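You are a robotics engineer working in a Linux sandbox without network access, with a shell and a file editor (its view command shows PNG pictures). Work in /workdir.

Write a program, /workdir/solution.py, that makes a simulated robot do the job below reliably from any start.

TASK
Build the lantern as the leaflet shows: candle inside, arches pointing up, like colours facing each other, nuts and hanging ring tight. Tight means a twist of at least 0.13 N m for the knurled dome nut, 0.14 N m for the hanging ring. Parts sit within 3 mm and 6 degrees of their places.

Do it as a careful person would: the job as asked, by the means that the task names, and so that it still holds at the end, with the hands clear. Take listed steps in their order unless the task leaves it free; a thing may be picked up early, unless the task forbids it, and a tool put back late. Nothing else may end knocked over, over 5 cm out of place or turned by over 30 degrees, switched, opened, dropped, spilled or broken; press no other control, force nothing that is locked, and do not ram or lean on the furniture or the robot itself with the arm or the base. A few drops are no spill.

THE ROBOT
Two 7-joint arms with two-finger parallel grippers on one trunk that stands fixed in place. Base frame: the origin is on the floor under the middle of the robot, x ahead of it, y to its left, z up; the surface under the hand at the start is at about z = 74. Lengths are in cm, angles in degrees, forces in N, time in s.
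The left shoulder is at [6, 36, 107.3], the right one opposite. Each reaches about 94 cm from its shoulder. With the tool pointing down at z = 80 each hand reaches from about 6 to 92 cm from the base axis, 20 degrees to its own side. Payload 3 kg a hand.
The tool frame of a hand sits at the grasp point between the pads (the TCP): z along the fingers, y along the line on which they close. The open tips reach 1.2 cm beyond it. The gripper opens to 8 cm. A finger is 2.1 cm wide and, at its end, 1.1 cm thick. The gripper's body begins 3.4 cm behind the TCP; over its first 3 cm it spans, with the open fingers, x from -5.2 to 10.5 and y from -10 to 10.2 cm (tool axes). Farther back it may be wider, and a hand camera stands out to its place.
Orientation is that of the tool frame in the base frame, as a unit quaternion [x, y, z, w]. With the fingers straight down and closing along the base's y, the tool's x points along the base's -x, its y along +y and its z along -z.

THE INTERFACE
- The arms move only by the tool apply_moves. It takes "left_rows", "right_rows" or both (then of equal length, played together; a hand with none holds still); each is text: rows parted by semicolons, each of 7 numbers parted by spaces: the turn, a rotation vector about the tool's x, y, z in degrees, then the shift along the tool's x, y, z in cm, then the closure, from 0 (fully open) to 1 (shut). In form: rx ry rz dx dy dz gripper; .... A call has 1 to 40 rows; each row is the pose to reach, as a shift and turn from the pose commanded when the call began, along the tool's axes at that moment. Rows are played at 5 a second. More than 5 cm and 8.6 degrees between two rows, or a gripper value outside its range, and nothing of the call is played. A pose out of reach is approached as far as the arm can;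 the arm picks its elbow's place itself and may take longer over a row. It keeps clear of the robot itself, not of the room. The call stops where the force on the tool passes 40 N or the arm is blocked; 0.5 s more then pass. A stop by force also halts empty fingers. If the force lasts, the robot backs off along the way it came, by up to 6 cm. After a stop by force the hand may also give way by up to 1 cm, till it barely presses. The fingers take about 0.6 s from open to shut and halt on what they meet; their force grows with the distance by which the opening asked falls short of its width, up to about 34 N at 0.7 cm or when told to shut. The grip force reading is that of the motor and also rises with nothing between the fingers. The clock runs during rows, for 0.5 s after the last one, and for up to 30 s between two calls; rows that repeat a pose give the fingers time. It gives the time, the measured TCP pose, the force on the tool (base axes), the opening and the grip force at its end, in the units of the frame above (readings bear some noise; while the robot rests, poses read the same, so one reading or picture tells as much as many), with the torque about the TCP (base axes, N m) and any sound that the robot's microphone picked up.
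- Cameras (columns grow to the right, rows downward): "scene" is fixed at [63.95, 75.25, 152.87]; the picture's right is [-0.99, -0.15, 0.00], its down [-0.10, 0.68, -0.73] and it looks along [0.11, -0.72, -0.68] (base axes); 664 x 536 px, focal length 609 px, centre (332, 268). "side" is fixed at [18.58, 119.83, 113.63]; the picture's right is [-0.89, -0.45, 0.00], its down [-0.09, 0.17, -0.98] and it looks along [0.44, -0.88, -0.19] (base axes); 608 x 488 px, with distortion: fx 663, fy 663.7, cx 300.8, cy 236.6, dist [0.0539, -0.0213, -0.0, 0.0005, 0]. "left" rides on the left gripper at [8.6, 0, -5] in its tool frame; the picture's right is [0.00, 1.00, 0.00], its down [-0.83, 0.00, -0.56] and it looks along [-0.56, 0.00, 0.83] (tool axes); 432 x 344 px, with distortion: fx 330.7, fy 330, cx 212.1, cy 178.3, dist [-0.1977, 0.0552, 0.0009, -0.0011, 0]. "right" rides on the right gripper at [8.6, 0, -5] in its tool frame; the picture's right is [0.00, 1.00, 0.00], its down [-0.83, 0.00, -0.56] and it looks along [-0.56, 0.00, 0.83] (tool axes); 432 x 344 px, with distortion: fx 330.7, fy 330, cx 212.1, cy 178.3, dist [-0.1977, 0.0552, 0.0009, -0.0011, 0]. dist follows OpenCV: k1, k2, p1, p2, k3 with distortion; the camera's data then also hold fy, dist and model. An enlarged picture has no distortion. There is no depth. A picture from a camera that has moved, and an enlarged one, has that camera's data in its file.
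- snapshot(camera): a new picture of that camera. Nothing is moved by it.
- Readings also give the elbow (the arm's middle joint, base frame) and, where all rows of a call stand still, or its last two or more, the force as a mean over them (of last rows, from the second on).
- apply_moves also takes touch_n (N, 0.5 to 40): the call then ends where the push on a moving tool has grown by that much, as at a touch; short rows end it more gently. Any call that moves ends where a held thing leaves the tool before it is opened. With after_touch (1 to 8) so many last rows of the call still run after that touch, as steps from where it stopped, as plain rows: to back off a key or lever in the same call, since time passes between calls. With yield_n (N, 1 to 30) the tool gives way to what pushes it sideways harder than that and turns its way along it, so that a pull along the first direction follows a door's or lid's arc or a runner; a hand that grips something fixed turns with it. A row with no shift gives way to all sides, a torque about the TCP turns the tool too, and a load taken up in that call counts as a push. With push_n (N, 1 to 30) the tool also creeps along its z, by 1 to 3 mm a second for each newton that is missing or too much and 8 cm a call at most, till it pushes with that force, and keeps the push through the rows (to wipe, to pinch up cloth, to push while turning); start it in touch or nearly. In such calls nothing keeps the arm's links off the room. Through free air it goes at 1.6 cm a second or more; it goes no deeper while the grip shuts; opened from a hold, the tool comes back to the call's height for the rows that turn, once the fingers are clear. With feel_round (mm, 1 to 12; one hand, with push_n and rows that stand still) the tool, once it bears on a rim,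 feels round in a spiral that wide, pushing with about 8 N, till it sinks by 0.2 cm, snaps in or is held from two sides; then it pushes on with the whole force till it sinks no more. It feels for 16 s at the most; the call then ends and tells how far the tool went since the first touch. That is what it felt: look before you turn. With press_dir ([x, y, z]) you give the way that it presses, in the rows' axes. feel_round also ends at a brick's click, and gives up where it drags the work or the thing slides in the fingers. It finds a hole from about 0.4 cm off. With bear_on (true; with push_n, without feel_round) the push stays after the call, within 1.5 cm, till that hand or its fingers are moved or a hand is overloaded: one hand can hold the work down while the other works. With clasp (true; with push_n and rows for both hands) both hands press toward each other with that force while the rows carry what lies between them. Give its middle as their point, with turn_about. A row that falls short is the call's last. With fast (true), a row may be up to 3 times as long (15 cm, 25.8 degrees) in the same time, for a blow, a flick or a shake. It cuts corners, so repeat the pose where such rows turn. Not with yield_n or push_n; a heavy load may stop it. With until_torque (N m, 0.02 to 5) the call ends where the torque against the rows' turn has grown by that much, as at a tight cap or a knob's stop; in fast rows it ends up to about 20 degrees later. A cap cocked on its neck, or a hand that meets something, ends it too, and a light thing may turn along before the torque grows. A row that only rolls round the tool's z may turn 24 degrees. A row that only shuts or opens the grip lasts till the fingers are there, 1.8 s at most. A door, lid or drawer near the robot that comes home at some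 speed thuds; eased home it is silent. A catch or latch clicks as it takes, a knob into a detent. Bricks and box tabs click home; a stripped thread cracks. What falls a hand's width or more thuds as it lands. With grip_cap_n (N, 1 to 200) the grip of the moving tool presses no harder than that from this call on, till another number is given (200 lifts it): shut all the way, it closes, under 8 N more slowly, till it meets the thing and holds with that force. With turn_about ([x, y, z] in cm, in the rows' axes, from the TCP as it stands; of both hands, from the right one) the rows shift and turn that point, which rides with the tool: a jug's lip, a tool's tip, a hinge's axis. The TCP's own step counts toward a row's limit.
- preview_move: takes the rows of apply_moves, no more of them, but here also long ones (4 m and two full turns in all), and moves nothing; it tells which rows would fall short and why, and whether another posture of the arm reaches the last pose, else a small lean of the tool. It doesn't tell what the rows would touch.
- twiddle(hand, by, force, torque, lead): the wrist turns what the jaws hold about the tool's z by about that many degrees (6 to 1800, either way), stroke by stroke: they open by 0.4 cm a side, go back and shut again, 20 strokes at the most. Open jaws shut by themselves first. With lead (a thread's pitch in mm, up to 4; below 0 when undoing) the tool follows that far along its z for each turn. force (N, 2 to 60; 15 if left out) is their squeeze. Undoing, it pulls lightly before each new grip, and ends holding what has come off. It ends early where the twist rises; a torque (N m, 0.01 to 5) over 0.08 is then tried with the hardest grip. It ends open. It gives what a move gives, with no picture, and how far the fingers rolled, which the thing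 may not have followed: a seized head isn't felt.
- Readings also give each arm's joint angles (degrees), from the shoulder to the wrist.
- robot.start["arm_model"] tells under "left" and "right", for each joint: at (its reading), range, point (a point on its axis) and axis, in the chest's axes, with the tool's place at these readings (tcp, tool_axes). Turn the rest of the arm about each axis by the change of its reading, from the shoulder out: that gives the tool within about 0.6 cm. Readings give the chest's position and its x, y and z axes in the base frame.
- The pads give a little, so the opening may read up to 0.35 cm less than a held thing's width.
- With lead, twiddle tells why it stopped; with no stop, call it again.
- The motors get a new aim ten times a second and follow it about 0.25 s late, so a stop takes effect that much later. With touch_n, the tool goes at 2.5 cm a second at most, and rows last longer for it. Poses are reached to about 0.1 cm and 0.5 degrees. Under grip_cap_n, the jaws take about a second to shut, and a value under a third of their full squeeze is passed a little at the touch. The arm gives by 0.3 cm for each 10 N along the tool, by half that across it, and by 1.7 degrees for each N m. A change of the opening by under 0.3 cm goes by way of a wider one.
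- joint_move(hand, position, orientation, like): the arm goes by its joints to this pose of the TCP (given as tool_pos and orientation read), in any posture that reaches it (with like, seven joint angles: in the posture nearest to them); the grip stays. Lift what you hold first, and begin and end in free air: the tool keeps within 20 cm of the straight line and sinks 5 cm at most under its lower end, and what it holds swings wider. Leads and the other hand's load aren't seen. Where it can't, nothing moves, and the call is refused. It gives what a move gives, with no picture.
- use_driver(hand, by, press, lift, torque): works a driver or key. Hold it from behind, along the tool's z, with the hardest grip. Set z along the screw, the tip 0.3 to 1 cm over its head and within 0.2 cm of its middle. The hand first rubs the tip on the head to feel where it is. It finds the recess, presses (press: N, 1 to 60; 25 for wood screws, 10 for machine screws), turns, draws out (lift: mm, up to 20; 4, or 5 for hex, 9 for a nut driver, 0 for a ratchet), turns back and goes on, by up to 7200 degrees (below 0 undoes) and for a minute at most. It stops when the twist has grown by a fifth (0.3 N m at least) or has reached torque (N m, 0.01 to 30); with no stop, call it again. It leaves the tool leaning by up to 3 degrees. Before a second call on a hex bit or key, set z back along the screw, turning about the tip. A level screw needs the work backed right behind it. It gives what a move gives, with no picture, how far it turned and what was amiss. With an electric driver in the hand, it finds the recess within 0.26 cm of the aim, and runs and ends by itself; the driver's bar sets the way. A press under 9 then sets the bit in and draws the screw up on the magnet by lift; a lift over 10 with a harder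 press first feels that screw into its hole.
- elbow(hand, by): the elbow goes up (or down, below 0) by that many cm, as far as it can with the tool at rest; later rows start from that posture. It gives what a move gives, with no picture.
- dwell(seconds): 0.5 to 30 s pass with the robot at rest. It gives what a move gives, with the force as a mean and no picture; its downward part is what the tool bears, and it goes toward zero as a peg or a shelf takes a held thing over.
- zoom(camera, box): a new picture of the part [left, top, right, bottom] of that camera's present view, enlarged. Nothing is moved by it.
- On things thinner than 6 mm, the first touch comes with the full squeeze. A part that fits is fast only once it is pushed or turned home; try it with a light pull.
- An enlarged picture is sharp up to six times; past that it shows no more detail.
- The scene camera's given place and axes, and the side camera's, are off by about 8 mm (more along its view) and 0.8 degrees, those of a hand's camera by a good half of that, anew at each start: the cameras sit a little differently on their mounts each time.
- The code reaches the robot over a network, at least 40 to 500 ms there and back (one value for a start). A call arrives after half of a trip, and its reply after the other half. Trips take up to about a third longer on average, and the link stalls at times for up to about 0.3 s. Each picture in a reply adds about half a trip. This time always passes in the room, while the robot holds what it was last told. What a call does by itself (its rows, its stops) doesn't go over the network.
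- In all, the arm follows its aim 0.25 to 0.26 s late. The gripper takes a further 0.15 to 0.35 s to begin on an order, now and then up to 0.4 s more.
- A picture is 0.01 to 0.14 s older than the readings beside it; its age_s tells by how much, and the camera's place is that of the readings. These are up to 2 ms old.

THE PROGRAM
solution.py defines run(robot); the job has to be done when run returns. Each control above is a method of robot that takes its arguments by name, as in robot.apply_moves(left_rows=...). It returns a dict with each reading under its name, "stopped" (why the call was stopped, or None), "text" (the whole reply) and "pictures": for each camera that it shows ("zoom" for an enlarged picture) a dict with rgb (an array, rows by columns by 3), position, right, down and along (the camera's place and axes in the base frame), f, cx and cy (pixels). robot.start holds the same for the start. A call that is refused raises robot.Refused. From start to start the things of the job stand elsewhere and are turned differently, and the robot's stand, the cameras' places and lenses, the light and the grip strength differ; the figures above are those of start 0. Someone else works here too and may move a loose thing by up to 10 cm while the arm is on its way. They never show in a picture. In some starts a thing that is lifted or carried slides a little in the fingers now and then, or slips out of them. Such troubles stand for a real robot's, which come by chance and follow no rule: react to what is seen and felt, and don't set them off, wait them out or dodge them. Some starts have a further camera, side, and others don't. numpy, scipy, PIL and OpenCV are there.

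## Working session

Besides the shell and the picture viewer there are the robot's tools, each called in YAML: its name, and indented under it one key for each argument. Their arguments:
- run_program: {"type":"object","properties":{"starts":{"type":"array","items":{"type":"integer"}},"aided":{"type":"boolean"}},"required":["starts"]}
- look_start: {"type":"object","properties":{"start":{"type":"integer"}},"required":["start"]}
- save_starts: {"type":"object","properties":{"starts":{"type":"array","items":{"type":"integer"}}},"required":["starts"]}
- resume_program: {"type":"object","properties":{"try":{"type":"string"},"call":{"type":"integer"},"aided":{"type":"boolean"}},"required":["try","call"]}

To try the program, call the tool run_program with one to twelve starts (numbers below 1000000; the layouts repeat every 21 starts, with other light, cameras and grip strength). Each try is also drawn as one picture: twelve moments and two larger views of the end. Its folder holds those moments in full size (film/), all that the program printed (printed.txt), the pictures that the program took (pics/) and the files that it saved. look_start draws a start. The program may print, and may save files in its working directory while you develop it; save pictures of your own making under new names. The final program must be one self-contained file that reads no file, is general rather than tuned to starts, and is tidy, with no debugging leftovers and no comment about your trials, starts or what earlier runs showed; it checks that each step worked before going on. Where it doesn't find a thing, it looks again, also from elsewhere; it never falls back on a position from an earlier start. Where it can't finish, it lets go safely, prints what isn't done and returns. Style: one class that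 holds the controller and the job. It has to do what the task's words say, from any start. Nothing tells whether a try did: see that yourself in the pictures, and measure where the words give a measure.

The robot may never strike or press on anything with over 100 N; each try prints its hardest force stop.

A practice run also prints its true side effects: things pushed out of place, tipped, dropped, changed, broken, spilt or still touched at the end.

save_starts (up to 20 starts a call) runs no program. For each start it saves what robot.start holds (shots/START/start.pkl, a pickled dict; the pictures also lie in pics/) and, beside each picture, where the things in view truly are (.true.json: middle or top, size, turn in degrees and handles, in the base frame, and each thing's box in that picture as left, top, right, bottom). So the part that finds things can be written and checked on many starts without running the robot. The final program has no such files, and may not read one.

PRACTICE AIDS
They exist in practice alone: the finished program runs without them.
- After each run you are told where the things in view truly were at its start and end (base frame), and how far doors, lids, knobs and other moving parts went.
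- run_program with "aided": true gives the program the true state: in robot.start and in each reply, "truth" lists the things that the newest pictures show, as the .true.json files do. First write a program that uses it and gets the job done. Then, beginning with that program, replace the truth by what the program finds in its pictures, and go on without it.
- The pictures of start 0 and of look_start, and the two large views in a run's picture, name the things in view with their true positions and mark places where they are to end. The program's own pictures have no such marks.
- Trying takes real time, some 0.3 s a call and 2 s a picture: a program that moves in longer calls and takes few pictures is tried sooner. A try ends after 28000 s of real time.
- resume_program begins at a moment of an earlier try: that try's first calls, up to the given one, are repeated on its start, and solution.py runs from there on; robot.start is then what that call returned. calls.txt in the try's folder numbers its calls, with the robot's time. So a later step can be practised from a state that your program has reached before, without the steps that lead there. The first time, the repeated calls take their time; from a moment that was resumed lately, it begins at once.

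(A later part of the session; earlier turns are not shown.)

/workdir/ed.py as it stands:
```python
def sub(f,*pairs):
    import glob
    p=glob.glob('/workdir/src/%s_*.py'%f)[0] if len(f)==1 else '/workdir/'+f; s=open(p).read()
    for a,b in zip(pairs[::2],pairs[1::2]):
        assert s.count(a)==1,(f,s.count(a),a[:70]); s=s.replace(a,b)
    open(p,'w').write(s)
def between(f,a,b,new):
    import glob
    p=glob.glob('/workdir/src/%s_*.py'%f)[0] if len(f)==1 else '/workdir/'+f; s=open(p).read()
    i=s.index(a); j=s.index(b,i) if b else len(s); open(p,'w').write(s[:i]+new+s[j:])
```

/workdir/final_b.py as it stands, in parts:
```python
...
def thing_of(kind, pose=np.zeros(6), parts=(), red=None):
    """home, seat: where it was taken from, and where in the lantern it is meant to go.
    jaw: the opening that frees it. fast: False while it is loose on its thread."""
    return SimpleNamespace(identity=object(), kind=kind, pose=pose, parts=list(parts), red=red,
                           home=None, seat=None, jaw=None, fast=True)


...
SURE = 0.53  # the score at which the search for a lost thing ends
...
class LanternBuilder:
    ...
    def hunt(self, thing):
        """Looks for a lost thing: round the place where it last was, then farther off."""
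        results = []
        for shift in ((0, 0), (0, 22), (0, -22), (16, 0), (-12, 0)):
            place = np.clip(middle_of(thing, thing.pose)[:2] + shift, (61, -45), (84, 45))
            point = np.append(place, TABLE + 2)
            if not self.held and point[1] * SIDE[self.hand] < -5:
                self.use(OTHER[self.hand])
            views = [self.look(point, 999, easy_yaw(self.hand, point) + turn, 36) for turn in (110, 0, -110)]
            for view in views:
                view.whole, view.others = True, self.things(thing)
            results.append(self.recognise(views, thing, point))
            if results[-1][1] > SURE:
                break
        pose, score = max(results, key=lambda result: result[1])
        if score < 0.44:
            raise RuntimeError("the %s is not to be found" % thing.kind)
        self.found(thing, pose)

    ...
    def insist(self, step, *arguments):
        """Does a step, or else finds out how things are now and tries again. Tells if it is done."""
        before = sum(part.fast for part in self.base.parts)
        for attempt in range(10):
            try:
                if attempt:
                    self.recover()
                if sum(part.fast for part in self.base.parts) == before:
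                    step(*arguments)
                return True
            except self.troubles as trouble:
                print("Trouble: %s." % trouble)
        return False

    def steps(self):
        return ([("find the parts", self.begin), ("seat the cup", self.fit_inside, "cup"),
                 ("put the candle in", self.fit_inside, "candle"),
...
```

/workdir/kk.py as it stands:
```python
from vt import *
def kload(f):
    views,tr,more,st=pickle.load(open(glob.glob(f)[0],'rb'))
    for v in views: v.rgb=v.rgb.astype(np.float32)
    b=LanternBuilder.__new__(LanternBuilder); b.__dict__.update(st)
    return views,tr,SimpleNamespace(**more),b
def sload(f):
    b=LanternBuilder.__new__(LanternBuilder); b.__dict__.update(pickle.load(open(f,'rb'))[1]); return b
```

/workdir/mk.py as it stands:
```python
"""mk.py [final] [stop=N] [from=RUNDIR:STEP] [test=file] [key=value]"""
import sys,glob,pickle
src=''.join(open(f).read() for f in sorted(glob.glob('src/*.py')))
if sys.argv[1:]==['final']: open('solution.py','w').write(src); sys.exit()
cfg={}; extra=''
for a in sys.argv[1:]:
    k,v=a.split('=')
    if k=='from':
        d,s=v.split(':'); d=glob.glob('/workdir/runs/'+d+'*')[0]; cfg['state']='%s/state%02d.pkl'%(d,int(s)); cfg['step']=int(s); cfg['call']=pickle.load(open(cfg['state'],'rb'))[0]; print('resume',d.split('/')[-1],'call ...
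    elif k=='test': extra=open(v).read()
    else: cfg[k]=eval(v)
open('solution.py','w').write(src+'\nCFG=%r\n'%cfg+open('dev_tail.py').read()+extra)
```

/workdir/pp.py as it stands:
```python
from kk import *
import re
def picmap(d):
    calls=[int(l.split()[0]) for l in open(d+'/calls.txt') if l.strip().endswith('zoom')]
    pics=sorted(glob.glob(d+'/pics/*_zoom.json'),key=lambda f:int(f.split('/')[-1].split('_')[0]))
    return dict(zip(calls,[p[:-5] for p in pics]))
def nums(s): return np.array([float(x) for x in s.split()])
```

run_program:
  starts: [105,107,112,114]

```text
start 105: the program ran to its end; ended at 2354 s after 1107 calls; force stops 0; side effects: none; picture: runs/038_start105/film.png
truly, at the start (base frame, cm): lantern base middle [70.5, 2.1, 80.6], turned -77.0 degrees; grooved pillar middle [78.7, -13.7, 80.6], turned -92.0 degrees; grooved pillar middle [78.5, -18.9, 80.6], turned -92.0 degrees; grooved pillar middle [78.3, -24.1, 80.6], turned -92.0 degrees; grooved pillar middle [78.2, -29.3, 80.6], turned -92.0 degrees; red glazed panel middle [82.4, 37.8, 80.0], turned -24.0 degrees; green glazed panel middle [78.6, 29.0, 80.0], turned -24.0 degrees; red glazed panel middle [80.5, 33.4, 80.0], turned -24.0 degrees; green glazed panel middle [76.7, 24.6, 80.0], turned -24.0 degrees; candle cup middle [63.9, 14.1, 75.0], turned -67.0 degrees; candle middle [81.4, 9.0, 76.5], turned -107.0 degrees; lantern roof middle [64.1, -33.3, 76.5], turned -90.0 degrees; knurled dome nut middle [61.0, -12.8, 75.0], turned -84.0 degrees; knurled dome nut middle [71.8, -24.6, 75.0], turned -87.0 degrees; knurled dome nut middle [65.4, -10.2, 75.0], turned -55.0 degrees; knurled dome nut middle [64.2, -21.6, 75.0], turned -118.0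 degrees
truly, at the end (base frame, cm): lantern base middle [64.1, -8.1, 80.6], turned -69.0 degrees; grooved pillar middle [69.6, -10.5, 80.8], turned -159.0 degrees; grooved pillar middle [66.6, -2.7, 80.8], turned -157.0 degrees; grooved pillar middle [61.7, -13.5, 80.8], turned -159.0 degrees; grooved pillar middle [58.7, -5.7, 80.8], turned -160.0 degrees; red glazed panel middle [68.2, -6.6, 80.8], turned -69.0 degrees; green glazed panel middle [65.7, -12.0, 80.8], turned -159.0 degrees; red glazed panel middle [60.2, -9.6, 80.8], turned -69.0 degrees; green glazed panel middle [62.7, -4.2, 80.8], turned -159.0 degrees; candle cup middle [64.2, -8.1, 76.6], turned -61.0 degrees; candle middle [64.2, -8.1, 78.5], turned -111.0 degrees; lantern roof middle [64.2, -8.1, 88.6], turned -69.0 degrees; knurled dome nut middle [61.7, -13.5, 87.5], turned -136.0 degrees; knurled dome nut middle [66.6, -2.7, 87.5], turned -7.0 degrees; knurled dome nut middle [69.6, -10.5, 87.5], turned 142.0 degrees; knurled dome nut middle [58.7, -5.7, 87.5], turned 106.0 degrees
Trouble: the candle was not gripped.
Trouble: the nut slipped out of the fingers.
The lantern is built.

start 107: the program ran to its end; ended at 3484 s after 1329 calls; force stops 0; side effects: lantern nut1 on the floor; picture: runs/038_start107/film.png
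truly, at the start (base frame, cm): lantern base middle [70.5, -0.7, 80.6], turned -102.0 degrees; grooved pillar middle [83.7, -20.3, 80.6], turned -65.0 degrees; grooved pillar middle [85.9, -25.0, 80.6], turned -65.0 degrees; grooved pillar middle [88.2, -29.7, 80.6], turned -65.0 degrees; grooved pillar middle [90.4, -34.4, 80.6], turned -65.0 degrees; red glazed panel middle [68.1, 37.5, 80.0], turned 33.0 degrees; green glazed panel middle [73.2, 29.4, 80.0], turned 33.0 degrees; red glazed panel middle [70.6, 33.4, 80.0], turned 33.0 degrees; green glazed panel middle [75.8, 25.3, 80.0], turned 33.0 degrees; candle cup middle [67.7, 14.0, 75.0], turned -85.0 degrees; candle middle [74.7, 16.9, 76.5], turned -64.0 degrees; lantern roof middle [66.5, -29.3, 76.5], turned -76.0 degrees; knurled dome nut middle [60.9, -4.7, 75.0], turned -107.0 degrees; knurled dome nut middle [59.1, -11.4, 75.0], turned -119.0 degrees; knurled dome nut middle [63.6, -14.3, 75.0], turned -59.0 degrees; knurled dome nut middle [60.9, -18.6, 75.0], turned -106.0 degrees
truly, at the end (base frame, cm): lantern base middle [63.8, -20.4, 80.6], turned -106.0 degrees; grooved pillar middle [66.6, -25.6, 80.8], turned -16.0 degrees; grooved pillar middle [69.0, -17.5, 80.8], turned 73.0 degrees; grooved pillar middle [60.9, -15.2, 80.8], turned -106.0 degrees; grooved pillar middle [58.5, -23.3, 80.8], turned -16.0 degrees; red glazed panel middle [64.9, -16.3, 80.8], turned -16.0 degrees; green glazed panel middle [67.8, -21.5, 80.8], turned -106.0 degrees; red glazed panel middle [62.6, -24.4, 80.8], turned -16.0 degrees; green glazed panel middle [59.7, -19.1, 80.8], turned -106.0 degrees; candle cup middle [63.8, -20.3, 76.6], turned -100.0 degrees; candle middle [63.8, -20.3, 78.5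], turned 116.0 degrees; lantern roof middle [63.7, -20.4, 88.6], turned -107.0 degrees; knurled dome nut middle [60.9, -15.2, 87.5], turned 170.0 degrees; knurled dome nut middle [44.5, -19.9, 1.0], turned 47.0 degrees; knurled dome nut middle [66.6, -25.6, 87.5], turned -14.0 degrees; knurled dome nut middle [58.6, -23.3, 87.5], turned -170.0 degrees
Trouble: the candle met something on its way down.
Trouble: the pillar slipped out of the fingers.
Trouble: the roof slipped out of the fingers.
Trouble: the nut was not gripped.
Trouble: the nut slipped out of the fingers.
Trouble: the nut is not where it was.
Trouble: the nut cannot be brought within easy reach.
Trouble: the nut is not to be found.
Trouble: the nut cannot be brought within easy reach.
Trouble: the nut cannot be brought within easy reach.
Trouble: the nut is not to be found.
Trouble: the nut cannot be brought within easy reach.
Trouble: the nut is not to be found.
Trouble: the nut cannot be brought within easy reach.
Trouble: the nut cannot be brought within easy reach.
Trouble: the nut cannot be brought within easy reach.
Not done: tighten a nut, tighten the ring.

start 112: the program ran to its end; ended at 2087 s after 920 calls; force stops 0; side effects: none; picture: runs/038_start112/film.png
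truly, at the start (base frame, cm): lantern base middle [74.2, -0.8, 80.6], turned -107.0 degrees; grooved pillar middle [83.9, -15.4, 80.6], turned -78.0 degrees; grooved pillar middle [85.0, -20.4, 80.6], turned -78.0 degrees; grooved pillar middle [86.0, -25.5, 80.6], turned -78.0 degrees; grooved pillar middle [87.1, -30.6, 80.6], turned -78.0 degrees; red glazed panel middle [74.8, 38.1, 80.0], turned 2.0 degrees; green glazed panel middle [75.1, 28.5, 80.0], turned 2.0 degrees; red glazed panel middle [75.0, 33.3, 80.0], turned 2.0 degrees; green glazed panel middle [75.3, 23.7, 80.0], turned 2.0 degrees; candle cup middle [66.0, 18.4, 75.0], turned -82.0 degrees; candle middle [60.5, 11.7, 76.5], turned -106.0 degrees; lantern roof middle [67.3, -34.3, 76.5], turned -81.0 degrees; knurled dome nut middle [63.0, -0.1, 75.0], turned -67.0 degrees; knurled dome nut middle [63.0, -20.3, 75.0], turned -85.0 degrees; knurled dome nut middle [77.1, -11.2, 75.0], turned -96.0 degrees; knurled dome nut middle [72.3, -21.0, 75.0], turned -60.0 degrees
truly, at the end (base frame, cm): lantern base middle [67.8, 0.1, 80.6], turned -125.0 degrees; grooved pillar middle [61.9, -1.0, 80.8], turned -36.0 degrees; grooved pillar middle [66.7, 5.9, 80.8], turned -35.0 degrees; grooved pillar middle [68.8, -5.8, 80.8], turned -34.0 degrees; grooved pillar middle [73.6, 1.2, 80.8], turned -35.0 degrees; red glazed panel middle [70.2, 3.5, 80.8], turned -35.0 degrees; green glazed panel middle [71.1, -2.3, 80.8], turned -125.0 degrees; red glazed panel middle [65.4, -3.3, 80.8], turned -35.0 degrees; green glazed panel middle [64.3, 2.5, 80.8], turned -125.0 degrees; candle cup middle [67.8, 0.1, 76.6], turned 138.0 degrees; candle middle [67.8, 0.1, 78.5], turned -155.0 degrees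; lantern roof middle [67.7, 0.1, 88.6], turned -35.0 degrees; knurled dome nut middle [73.6, 1.2, 87.5], turned -48.0 degrees; knurled dome nut middle [66.7, 5.9, 87.5], turned -36.0 degrees; knurled dome nut middle [68.8, -5.7, 87.5], turned -11.0 degrees; knurled dome nut middle [61.9, -1.0, 87.5], turned -69.0 degrees
The lantern is built.

start 114: the program ran to its end; ended at 1946 s after 902 calls; force stops 0; side effects: none; picture: runs/038_start114/film.png
truly, at the start (base frame, cm): lantern base middle [73.1, 1.3, 80.6], turned -123.0 degrees; grooved pillar middle [89.2, -21.0, 80.6], turned -119.0 degrees; grooved pillar middle [86.7, -25.5, 80.6], turned -119.0 degrees; grooved pillar middle [84.2, -30.1, 80.6], turned -119.0 degrees; grooved pillar middle [81.7, -34.6, 80.6], turned -119.0 degrees; red glazed panel middle [76.3, 35.7, 80.0], turned 9.0 degrees; green glazed panel middle [77.8, 26.3, 80.0], turned 9.0 degrees; red glazed panel middle [77.0, 31.0, 80.0], turned 9.0 degrees; green glazed panel middle [78.5, 21.5, 80.0], turned 9.0 degrees; candle cup middle [60.3, 10.3, 75.0], turned -107.0 degrees; candle middle [69.2, 13.4, 76.5], turned -65.0 degrees; lantern roof middle [67.0, -32.7, 76.5], turned -77.0 degrees; knurled dome nut middle [59.7, -13.0, 75.0], turned -52.0 degrees; knurled dome nut middle [66.0, -22.8, 75.0], turned -85.0 degrees; knurled dome nut middle [66.7, -13.5, 75.0], turned -54.0 degrees; knurled dome nut middle [76.2, -13.6, 75.0], turned -91.0 degrees
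truly, at the end (base frame, cm): lantern base middle [66.5, 3.1, 80.6], turned -139.0 degrees; grooved pillar middle [60.6, 3.5, 80.8], turned -49.0 degrees; grooved pillar middle [66.9, 9.0, 80.8], turned -139.0 degrees; grooved pillar middle [72.4, 2.7, 80.8], turned -140.0 degrees; grooved pillar middle [66.0, -2.8, 80.8], turned -139.0 degrees; red glazed panel middle [69.7, 5.9, 80.8], turned -49.0 degrees; green glazed panel middle [69.3, 0.0, 80.8], turned -139.0 degrees; red glazed panel middle [63.3, 0.4, 80.8], turned -49.0 degrees; green glazed panel middle [63.7, 6.3, 80.8], turned -139.0 degrees; candle cup middle [66.4, 3.1, 76.6], turned -125.0 degrees; candle middle [66.5, 3.0, 78.5], turned 67.0 degrees; lantern roof middle [66.5, 3.1, 88.6], turned -49.0 degrees; knurled dome nut middle [66.9, 9.0, 87.5], turned -53.0 degrees; knurled dome nut middle [60.6, 3.5, 87.5], turned -176.0 degrees; knurled dome nut middle [66.0, -2.8, 87.5], turned -52.0 degrees; knurled dome nut middle [72.4, 2.7, 87.5], turned 177.0 degrees
The lantern is built.
```

```bash
cd /workdir; ls runs/038_start107/pics | wc -l; awk '$4!="apply_moves" && $4!="zoom"' runs/038_start107/calls.txt | head -20; tail -3 runs/038_start107/calls.txt; cat sheet.py
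```

```text
612
14 30.1 s joint_move
27 66.6 s joint_move
587 1048.5 s joint_move
828 1654.1 s joint_move
869 1801.6 s joint_move
1094 2513.8 s joint_move
1131 2639.3 s joint_move
1228 3058.0 s joint_move
1305 3407.5 s joint_move
1327 3450.7 s apply_moves
1328 3450.8 s zoom
1329 3483.5 s apply_moves
from pp import *
d=glob.glob('runs/'+sys.argv[1]+'*')[0]; a,b=int(sys.argv[2]),int(sys.argv[3]); cols=int(sys.argv[4]) if len(sys.argv)>4 else 6
pm=picmap(d); T={int(l.split()[0]):l.split()[1] for l in open(d+'/calls.txt')}
ims=[]; w=1560//cols; h=int(w*.8)
for c in sorted(pm):
    if a<=c<=b:
        im=cv2.resize(cv2.imread(pm[c]+'.png'),(w,h),interpolation=cv2.INTER_AREA); cv2.putText(im,'%d %ss'%(c,T[c]),(3,15),0,.5,(0,255,255),1); ims.append(im)
while len(ims)%cols: ims.append(ims[0]*0)
cv2.imwrite('v.jpg',np.vstack([np.hstack(ims[k:k+cols]) for k in range(0,len(ims),cols)])); print(len(ims))
```

View /workdir/runs/038_start107/film.png

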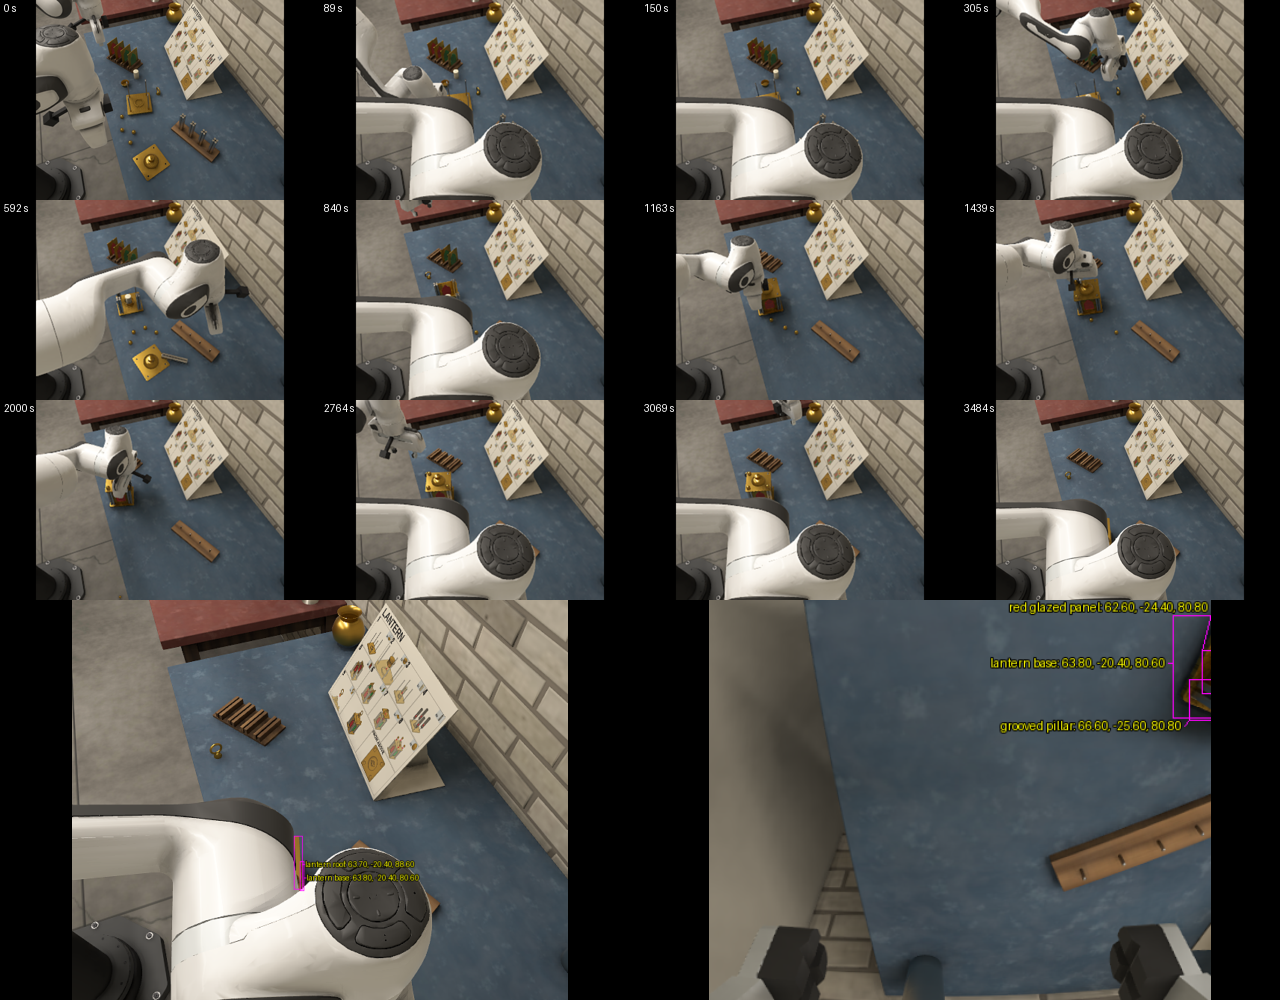

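```bash
cd /workdir && for d in runs/038_* runs/035_*; do echo $d $(ls $d/pics | wc -l) $(stat -c %y $d/printed.txt $d/film.png $d/solution.py | cut -c12-19) $(ls -t --time-style=full-iso -l $d/pics | sed -n '2p;$p' | awk '{print substr($7,1,8)}'); done; python3 - <<'EOF'
from pp import *
pm=picmap('runs/038_start107'); T={int(l.split()[0]):float(l.split()[1]) for l in open('runs/038_start107/calls.txt')}
print([(c,int(T[c])) for c in sorted(pm) if c>560])
EOF
```

```text
runs/038_start105 284 06:20:49 00:00:00 05:09:03 00:00:00 00:00:00
runs/038_start107 612 06:52:55 00:00:00 05:09:01 00:00:00 00:00:00
runs/038_start112 224 06:13:59 00:00:00 05:09:03 00:00:00 00:00:00
runs/038_start114 224 06:10:55 00:00:00 05:09:05 00:00:00 00:00:00
runs/035_start106 356 03:05:41 00:00:00 01:53:14 00:00:00 00:00:00
runs/035_start108 242 02:14:13 00:00:00 01:52:46 00:00:00 00:00:00
runs/035_start109 244 02:39:55 00:00:00 01:52:45 00:00:00 00:00:00
runs/035_start110 308 02:50:09 00:00:00 01:53:10 00:00:00 00:00:00
runs/035_start111 272 02:40:14 00:00:00 01:52:44 00:00:00 00:00:00
runs/035_start113 242 02:42:06 00:00:00 01:53:16 00:00:00 00:00:00
runs/035_start115 232 02:40:58 00:00:00 01:53:14 00:00:00 00:00:00
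runs/035_start125 268 02:39:14 00:00:00 01:52:46 00:00:00 00:00:00
[(575, 1026), (583, 1037), (585, 1041), (589, 1053), (591, 1056), (605, 1083), (607, 1087), (609, 1091), (611, 1101), (613, 1105), (615, 1109), (617, 1112), (634, 1140), (692, 1293), (694, 1297), (696, 1302), (698, 1305), (715, 1334), (770, 1482), (772, 1485), (774, 1490), (776, 1493), (794, 1524), (796, 1528), (798, 1532), (801, 1551), (803, 1555), (805, 1559), (808, 1576), (810, 1580), (812, 1584), (815, 1601), (817, 1605), (819, 1609), (822, 1625), (824, 1629), (826, 1633), (830, 1656), (832, 1661), (835, 1671), (837, 1675), (839, 1679), (842, 1697), (844, 1701), (846, 1705), (849, 1720), (851, 1724), (853, 1729), (856, 1746), (858, 1750), (860, 1754), (863, 1772), (865, 1776), (867, 1780), (871, 1805), (873, 1808), (894, 1835), (896, 1838), (898, 1844), (900, 1847), (913, 1871), (971, 2022), (973, 2026), (976, 2062), (978, 2066), (980, 2071), (983, 2089), (985, 2093), (987, 2097), (990, 2111), (992, 2115), (994, 2119), (997, 2136), (999, 2140), (1001, 2145), (1004, 2163), (1006, 2167), (1008, 2171), (1011, 2188), (1013, 2192), (1015, 2196), (1018, 2215), (1020, 2219), (1022, 2223), (1025, 2238), (1027, 2242), (1029, 2246), (1032, 2263), (1034, 2267), (1036, 2272), (1039, 2289), (1041, 2293), (1043, 2297), (1046, 2334), (1048, 2338), (1050, 2343), (1053, 2360), (1055, 2364), (1057, 2368), (1060, 2382), (1062, 2386), (1064, 2391), (1067, 2407), (1069, 2411), (1071, 2415), (1074, 2433), (1076, 2437), (1078, 2441), (1081, 2463), (1083, 2467), (1085, 2471), (1088, 2488), (1090, 2492), (1092, 2496), (1097, 2520), (1099, 2524), (1101, 2528), (1104, 2541), (1106, 2545), (1108, 2550), (1111, 2567), (1113, 2571), (1115, 2575), (1118, 2591), (1120, 2595), (1122, 2599), (1125, 2615), (1127, 2619), (1129, 2623), (1134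, 2645), (1136, 2649), (1138, 2653), (1141, 2669), (1143, 2673), (1145, 2677), (1148, 2695), (1150, 2699), (1152, 2703), (1155, 2725), (1157, 2729), (1159, 2763), (1161, 2767), (1163, 2771), (1166, 2795), (1168, 2799), (1170, 2803), (1173, 2817), (1175, 2821), (1177, 2825), (1180, 2846), (1182, 2850), (1184, 2854), (1187, 2876), (1189, 2880), (1191, 2884), (1194, 2904), (1196, 2908), (1198, 2912), (1201, 2931), (1203, 2935), (1205, 2939), (1208, 2954), (1210, 2959), (1212, 2962), (1215, 2981), (1217, 2985), (1219, 2989), (1222, 3010), (1224, 3014), (1226, 3018), (1230, 3061), (1232, 3065), (1234, 3069), (1237, 3090), (1239, 3094), (1241, 3098), (1244, 3115), (1246, 3119), (1248, 3123), (1251, 3141), (1253, 3145), (1255, 3149), (1258, 3166), (1260, 3170), (1262, 3175), (1265, 3204), (1268, 3212), (1271, 3250), (1273, 3254), (1275, 3258), (1278, 3284), (1280, 3288), (1282, 3292), (1285, 3312), (1287, 3316), (1289, 3321), (1292, 3341), (1294, 3345), (1296, 3349), (1299, 3368), (1301, 3372), (1303, 3376), (1307, 3411), (1309, 3414), (1326, 3447), (1328, 3450)]
```

```bash
cd /workdir && python3 sheet.py 038_start107 772 812 5 && cp v.jpg v1.jpg && python3 sheet.py 038_start107 860 992 6 && cp v.jpg v2.jpg; sed -n '776,796p;968,978p' runs/038_start107/calls.txt | tr '\n' ';'
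```

```text
15
24
776 1493.5 s zoom;777 1498.2 s apply_moves;778 1504.8 s apply_moves;779 1505.8 s apply_moves;780 1506.7 s apply_moves;781 1507.7 s apply_moves;782 1508.6 s apply_moves;783 1509.5 s apply_moves;784 1511.3 s apply_moves;785 1512.3 s apply_moves;786 1513.2 s apply_moves;787 1514.2 s apply_moves;788 1515.1 s apply_moves;789 1516.1 s apply_moves;790 1517.4 s apply_moves;791 1519.4 s apply_moves;792 1520.5 s apply_moves;793 1524.5 s apply_moves;794 1524.5 s zoom;795 1528.5 s apply_moves;796 1528.6 s zoom;968 2020.1 s apply_moves;969 2021.0 s apply_moves;970 2022.8 s apply_moves;971 2022.8 s zoom;972 2026.2 s apply_moves;973 2026.3 s zoom;974 2059.8 s apply_moves;975 2062.8 s apply_moves;976 2062.9 s zoom;977 2066.9 s apply_moves;978 2066.9 s zoom;
```

View /workdir/v1.jpg

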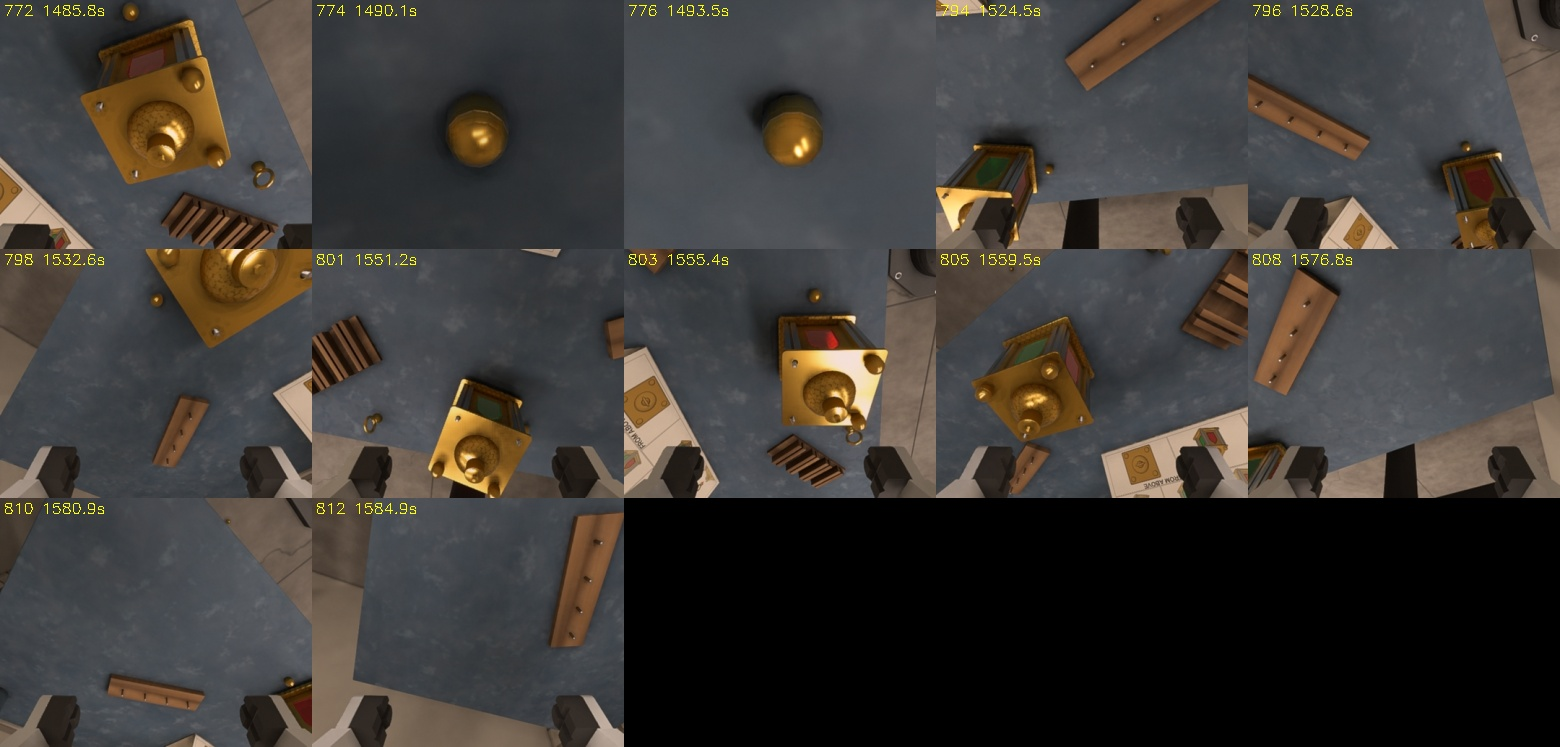

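View /workdir/v2.jpg

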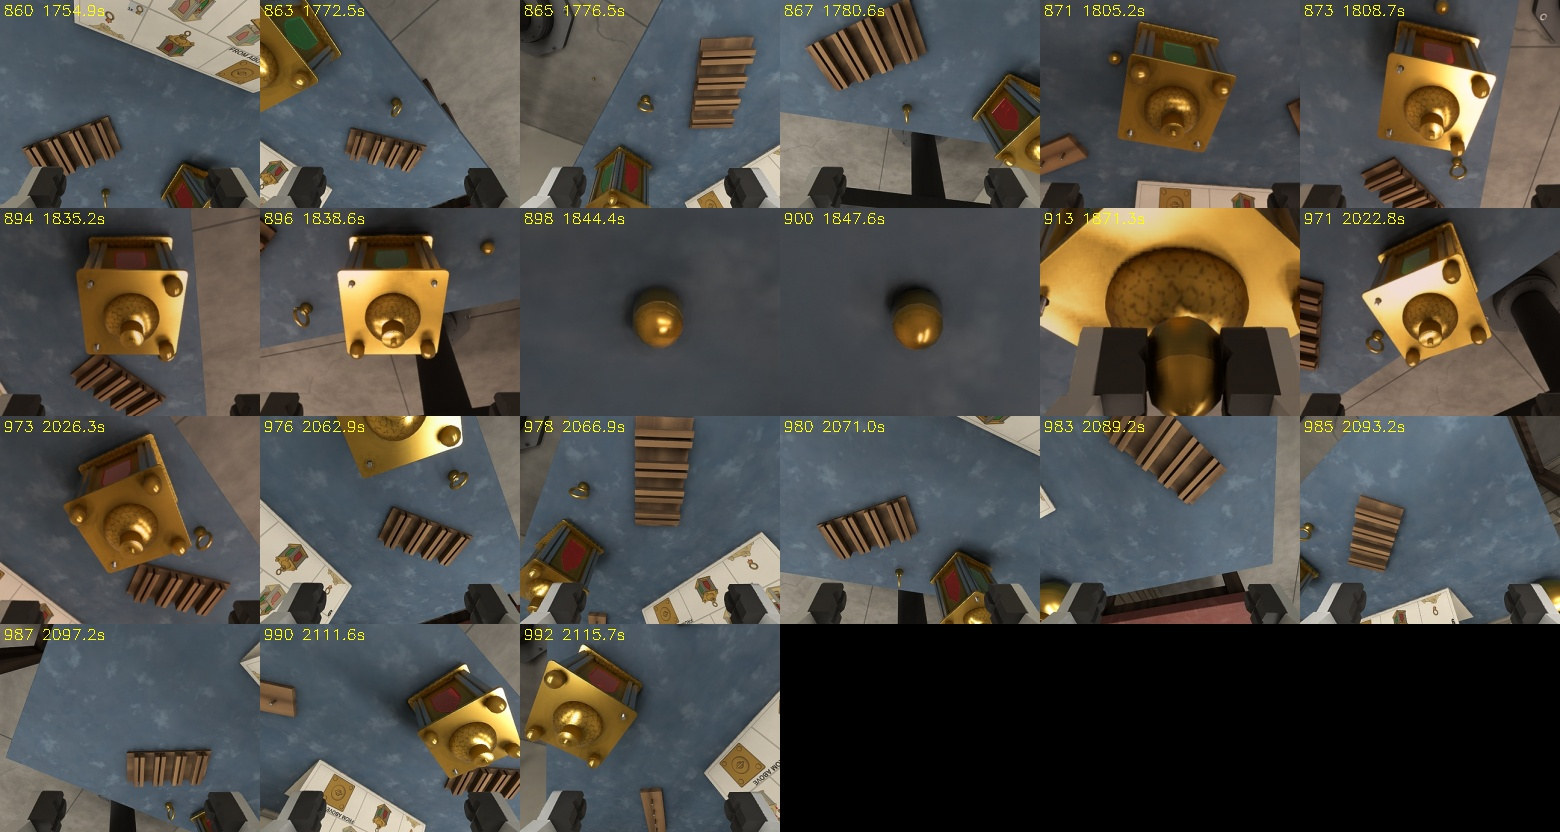

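```bash
cd /workdir && python3 - <<'EOF'
from ed import *
sub('b','''    jaw: the opening that frees it. fast: False while it is loose on its thread."""''',
'''    jaw: the opening that frees it. fast: False while it is loose on its thread.
    missed: how often it has been looked for everywhere without a sure result."""''',
'jaw=None, fast=True)','jaw=None, fast=True, missed=0)')
sub('g','''        if score < 0.44:
''','''        thing.missed += score <= SURE
        if score < 0.44:
''')
sub('i','''                print("Trouble: %s." % trouble)
        return False
''','''                print("Trouble: %s." % trouble)
            if any(thing.missed > 2 for thing in self.lost):
                break
        return False
''')
EOF
export OMP_NUM_THREADS=1; timeout 100 python3 mock.py 11 0.12 3 2>&1 | tail -5; python3 mk.py final; cp solution.py final_c.py; diff final_b.py solution.py
```

```text
135c135,136
<     jaw: the opening that frees it. fast: False while it is loose on its thread."""
---
>     jaw: the opening that frees it. fast: False while it is loose on its thread.
>     missed: how often it has been looked for everywhere without a sure result."""
137c138
<                            home=None, seat=None, jaw=None, fast=True)
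---
>                            home=None, seat=None, jaw=None, fast=True, missed=0)
1319a1321
>         thing.missed += score <= SURE
2194a2197,2198
>             if any(thing.missed > 2 for thing in self.lost):
>                 break
```

```bash
cd /workdir && export OMP_NUM_THREADS=1; timeout 40 python3 -u mock.py 3 0.3 1 2>&1 | tail -6; python3 -c "import solution; print('imports')"
```

```text
   DROP cup [ 60.89  13.2   75.82 185.75  -8.32  82.58]
Trouble: the cup slipped out of the fingers.
   DROP cup [ 60.55   9.82  75.82 298.89 -72.67 -40.1 ]
Trouble: the cup slipped out of the fingers.
   DROP cup [ 58.77   6.14  75.82 180.5   -0.73  83.  ]
Trouble: the cup slipped out of the fingers.
imports
```

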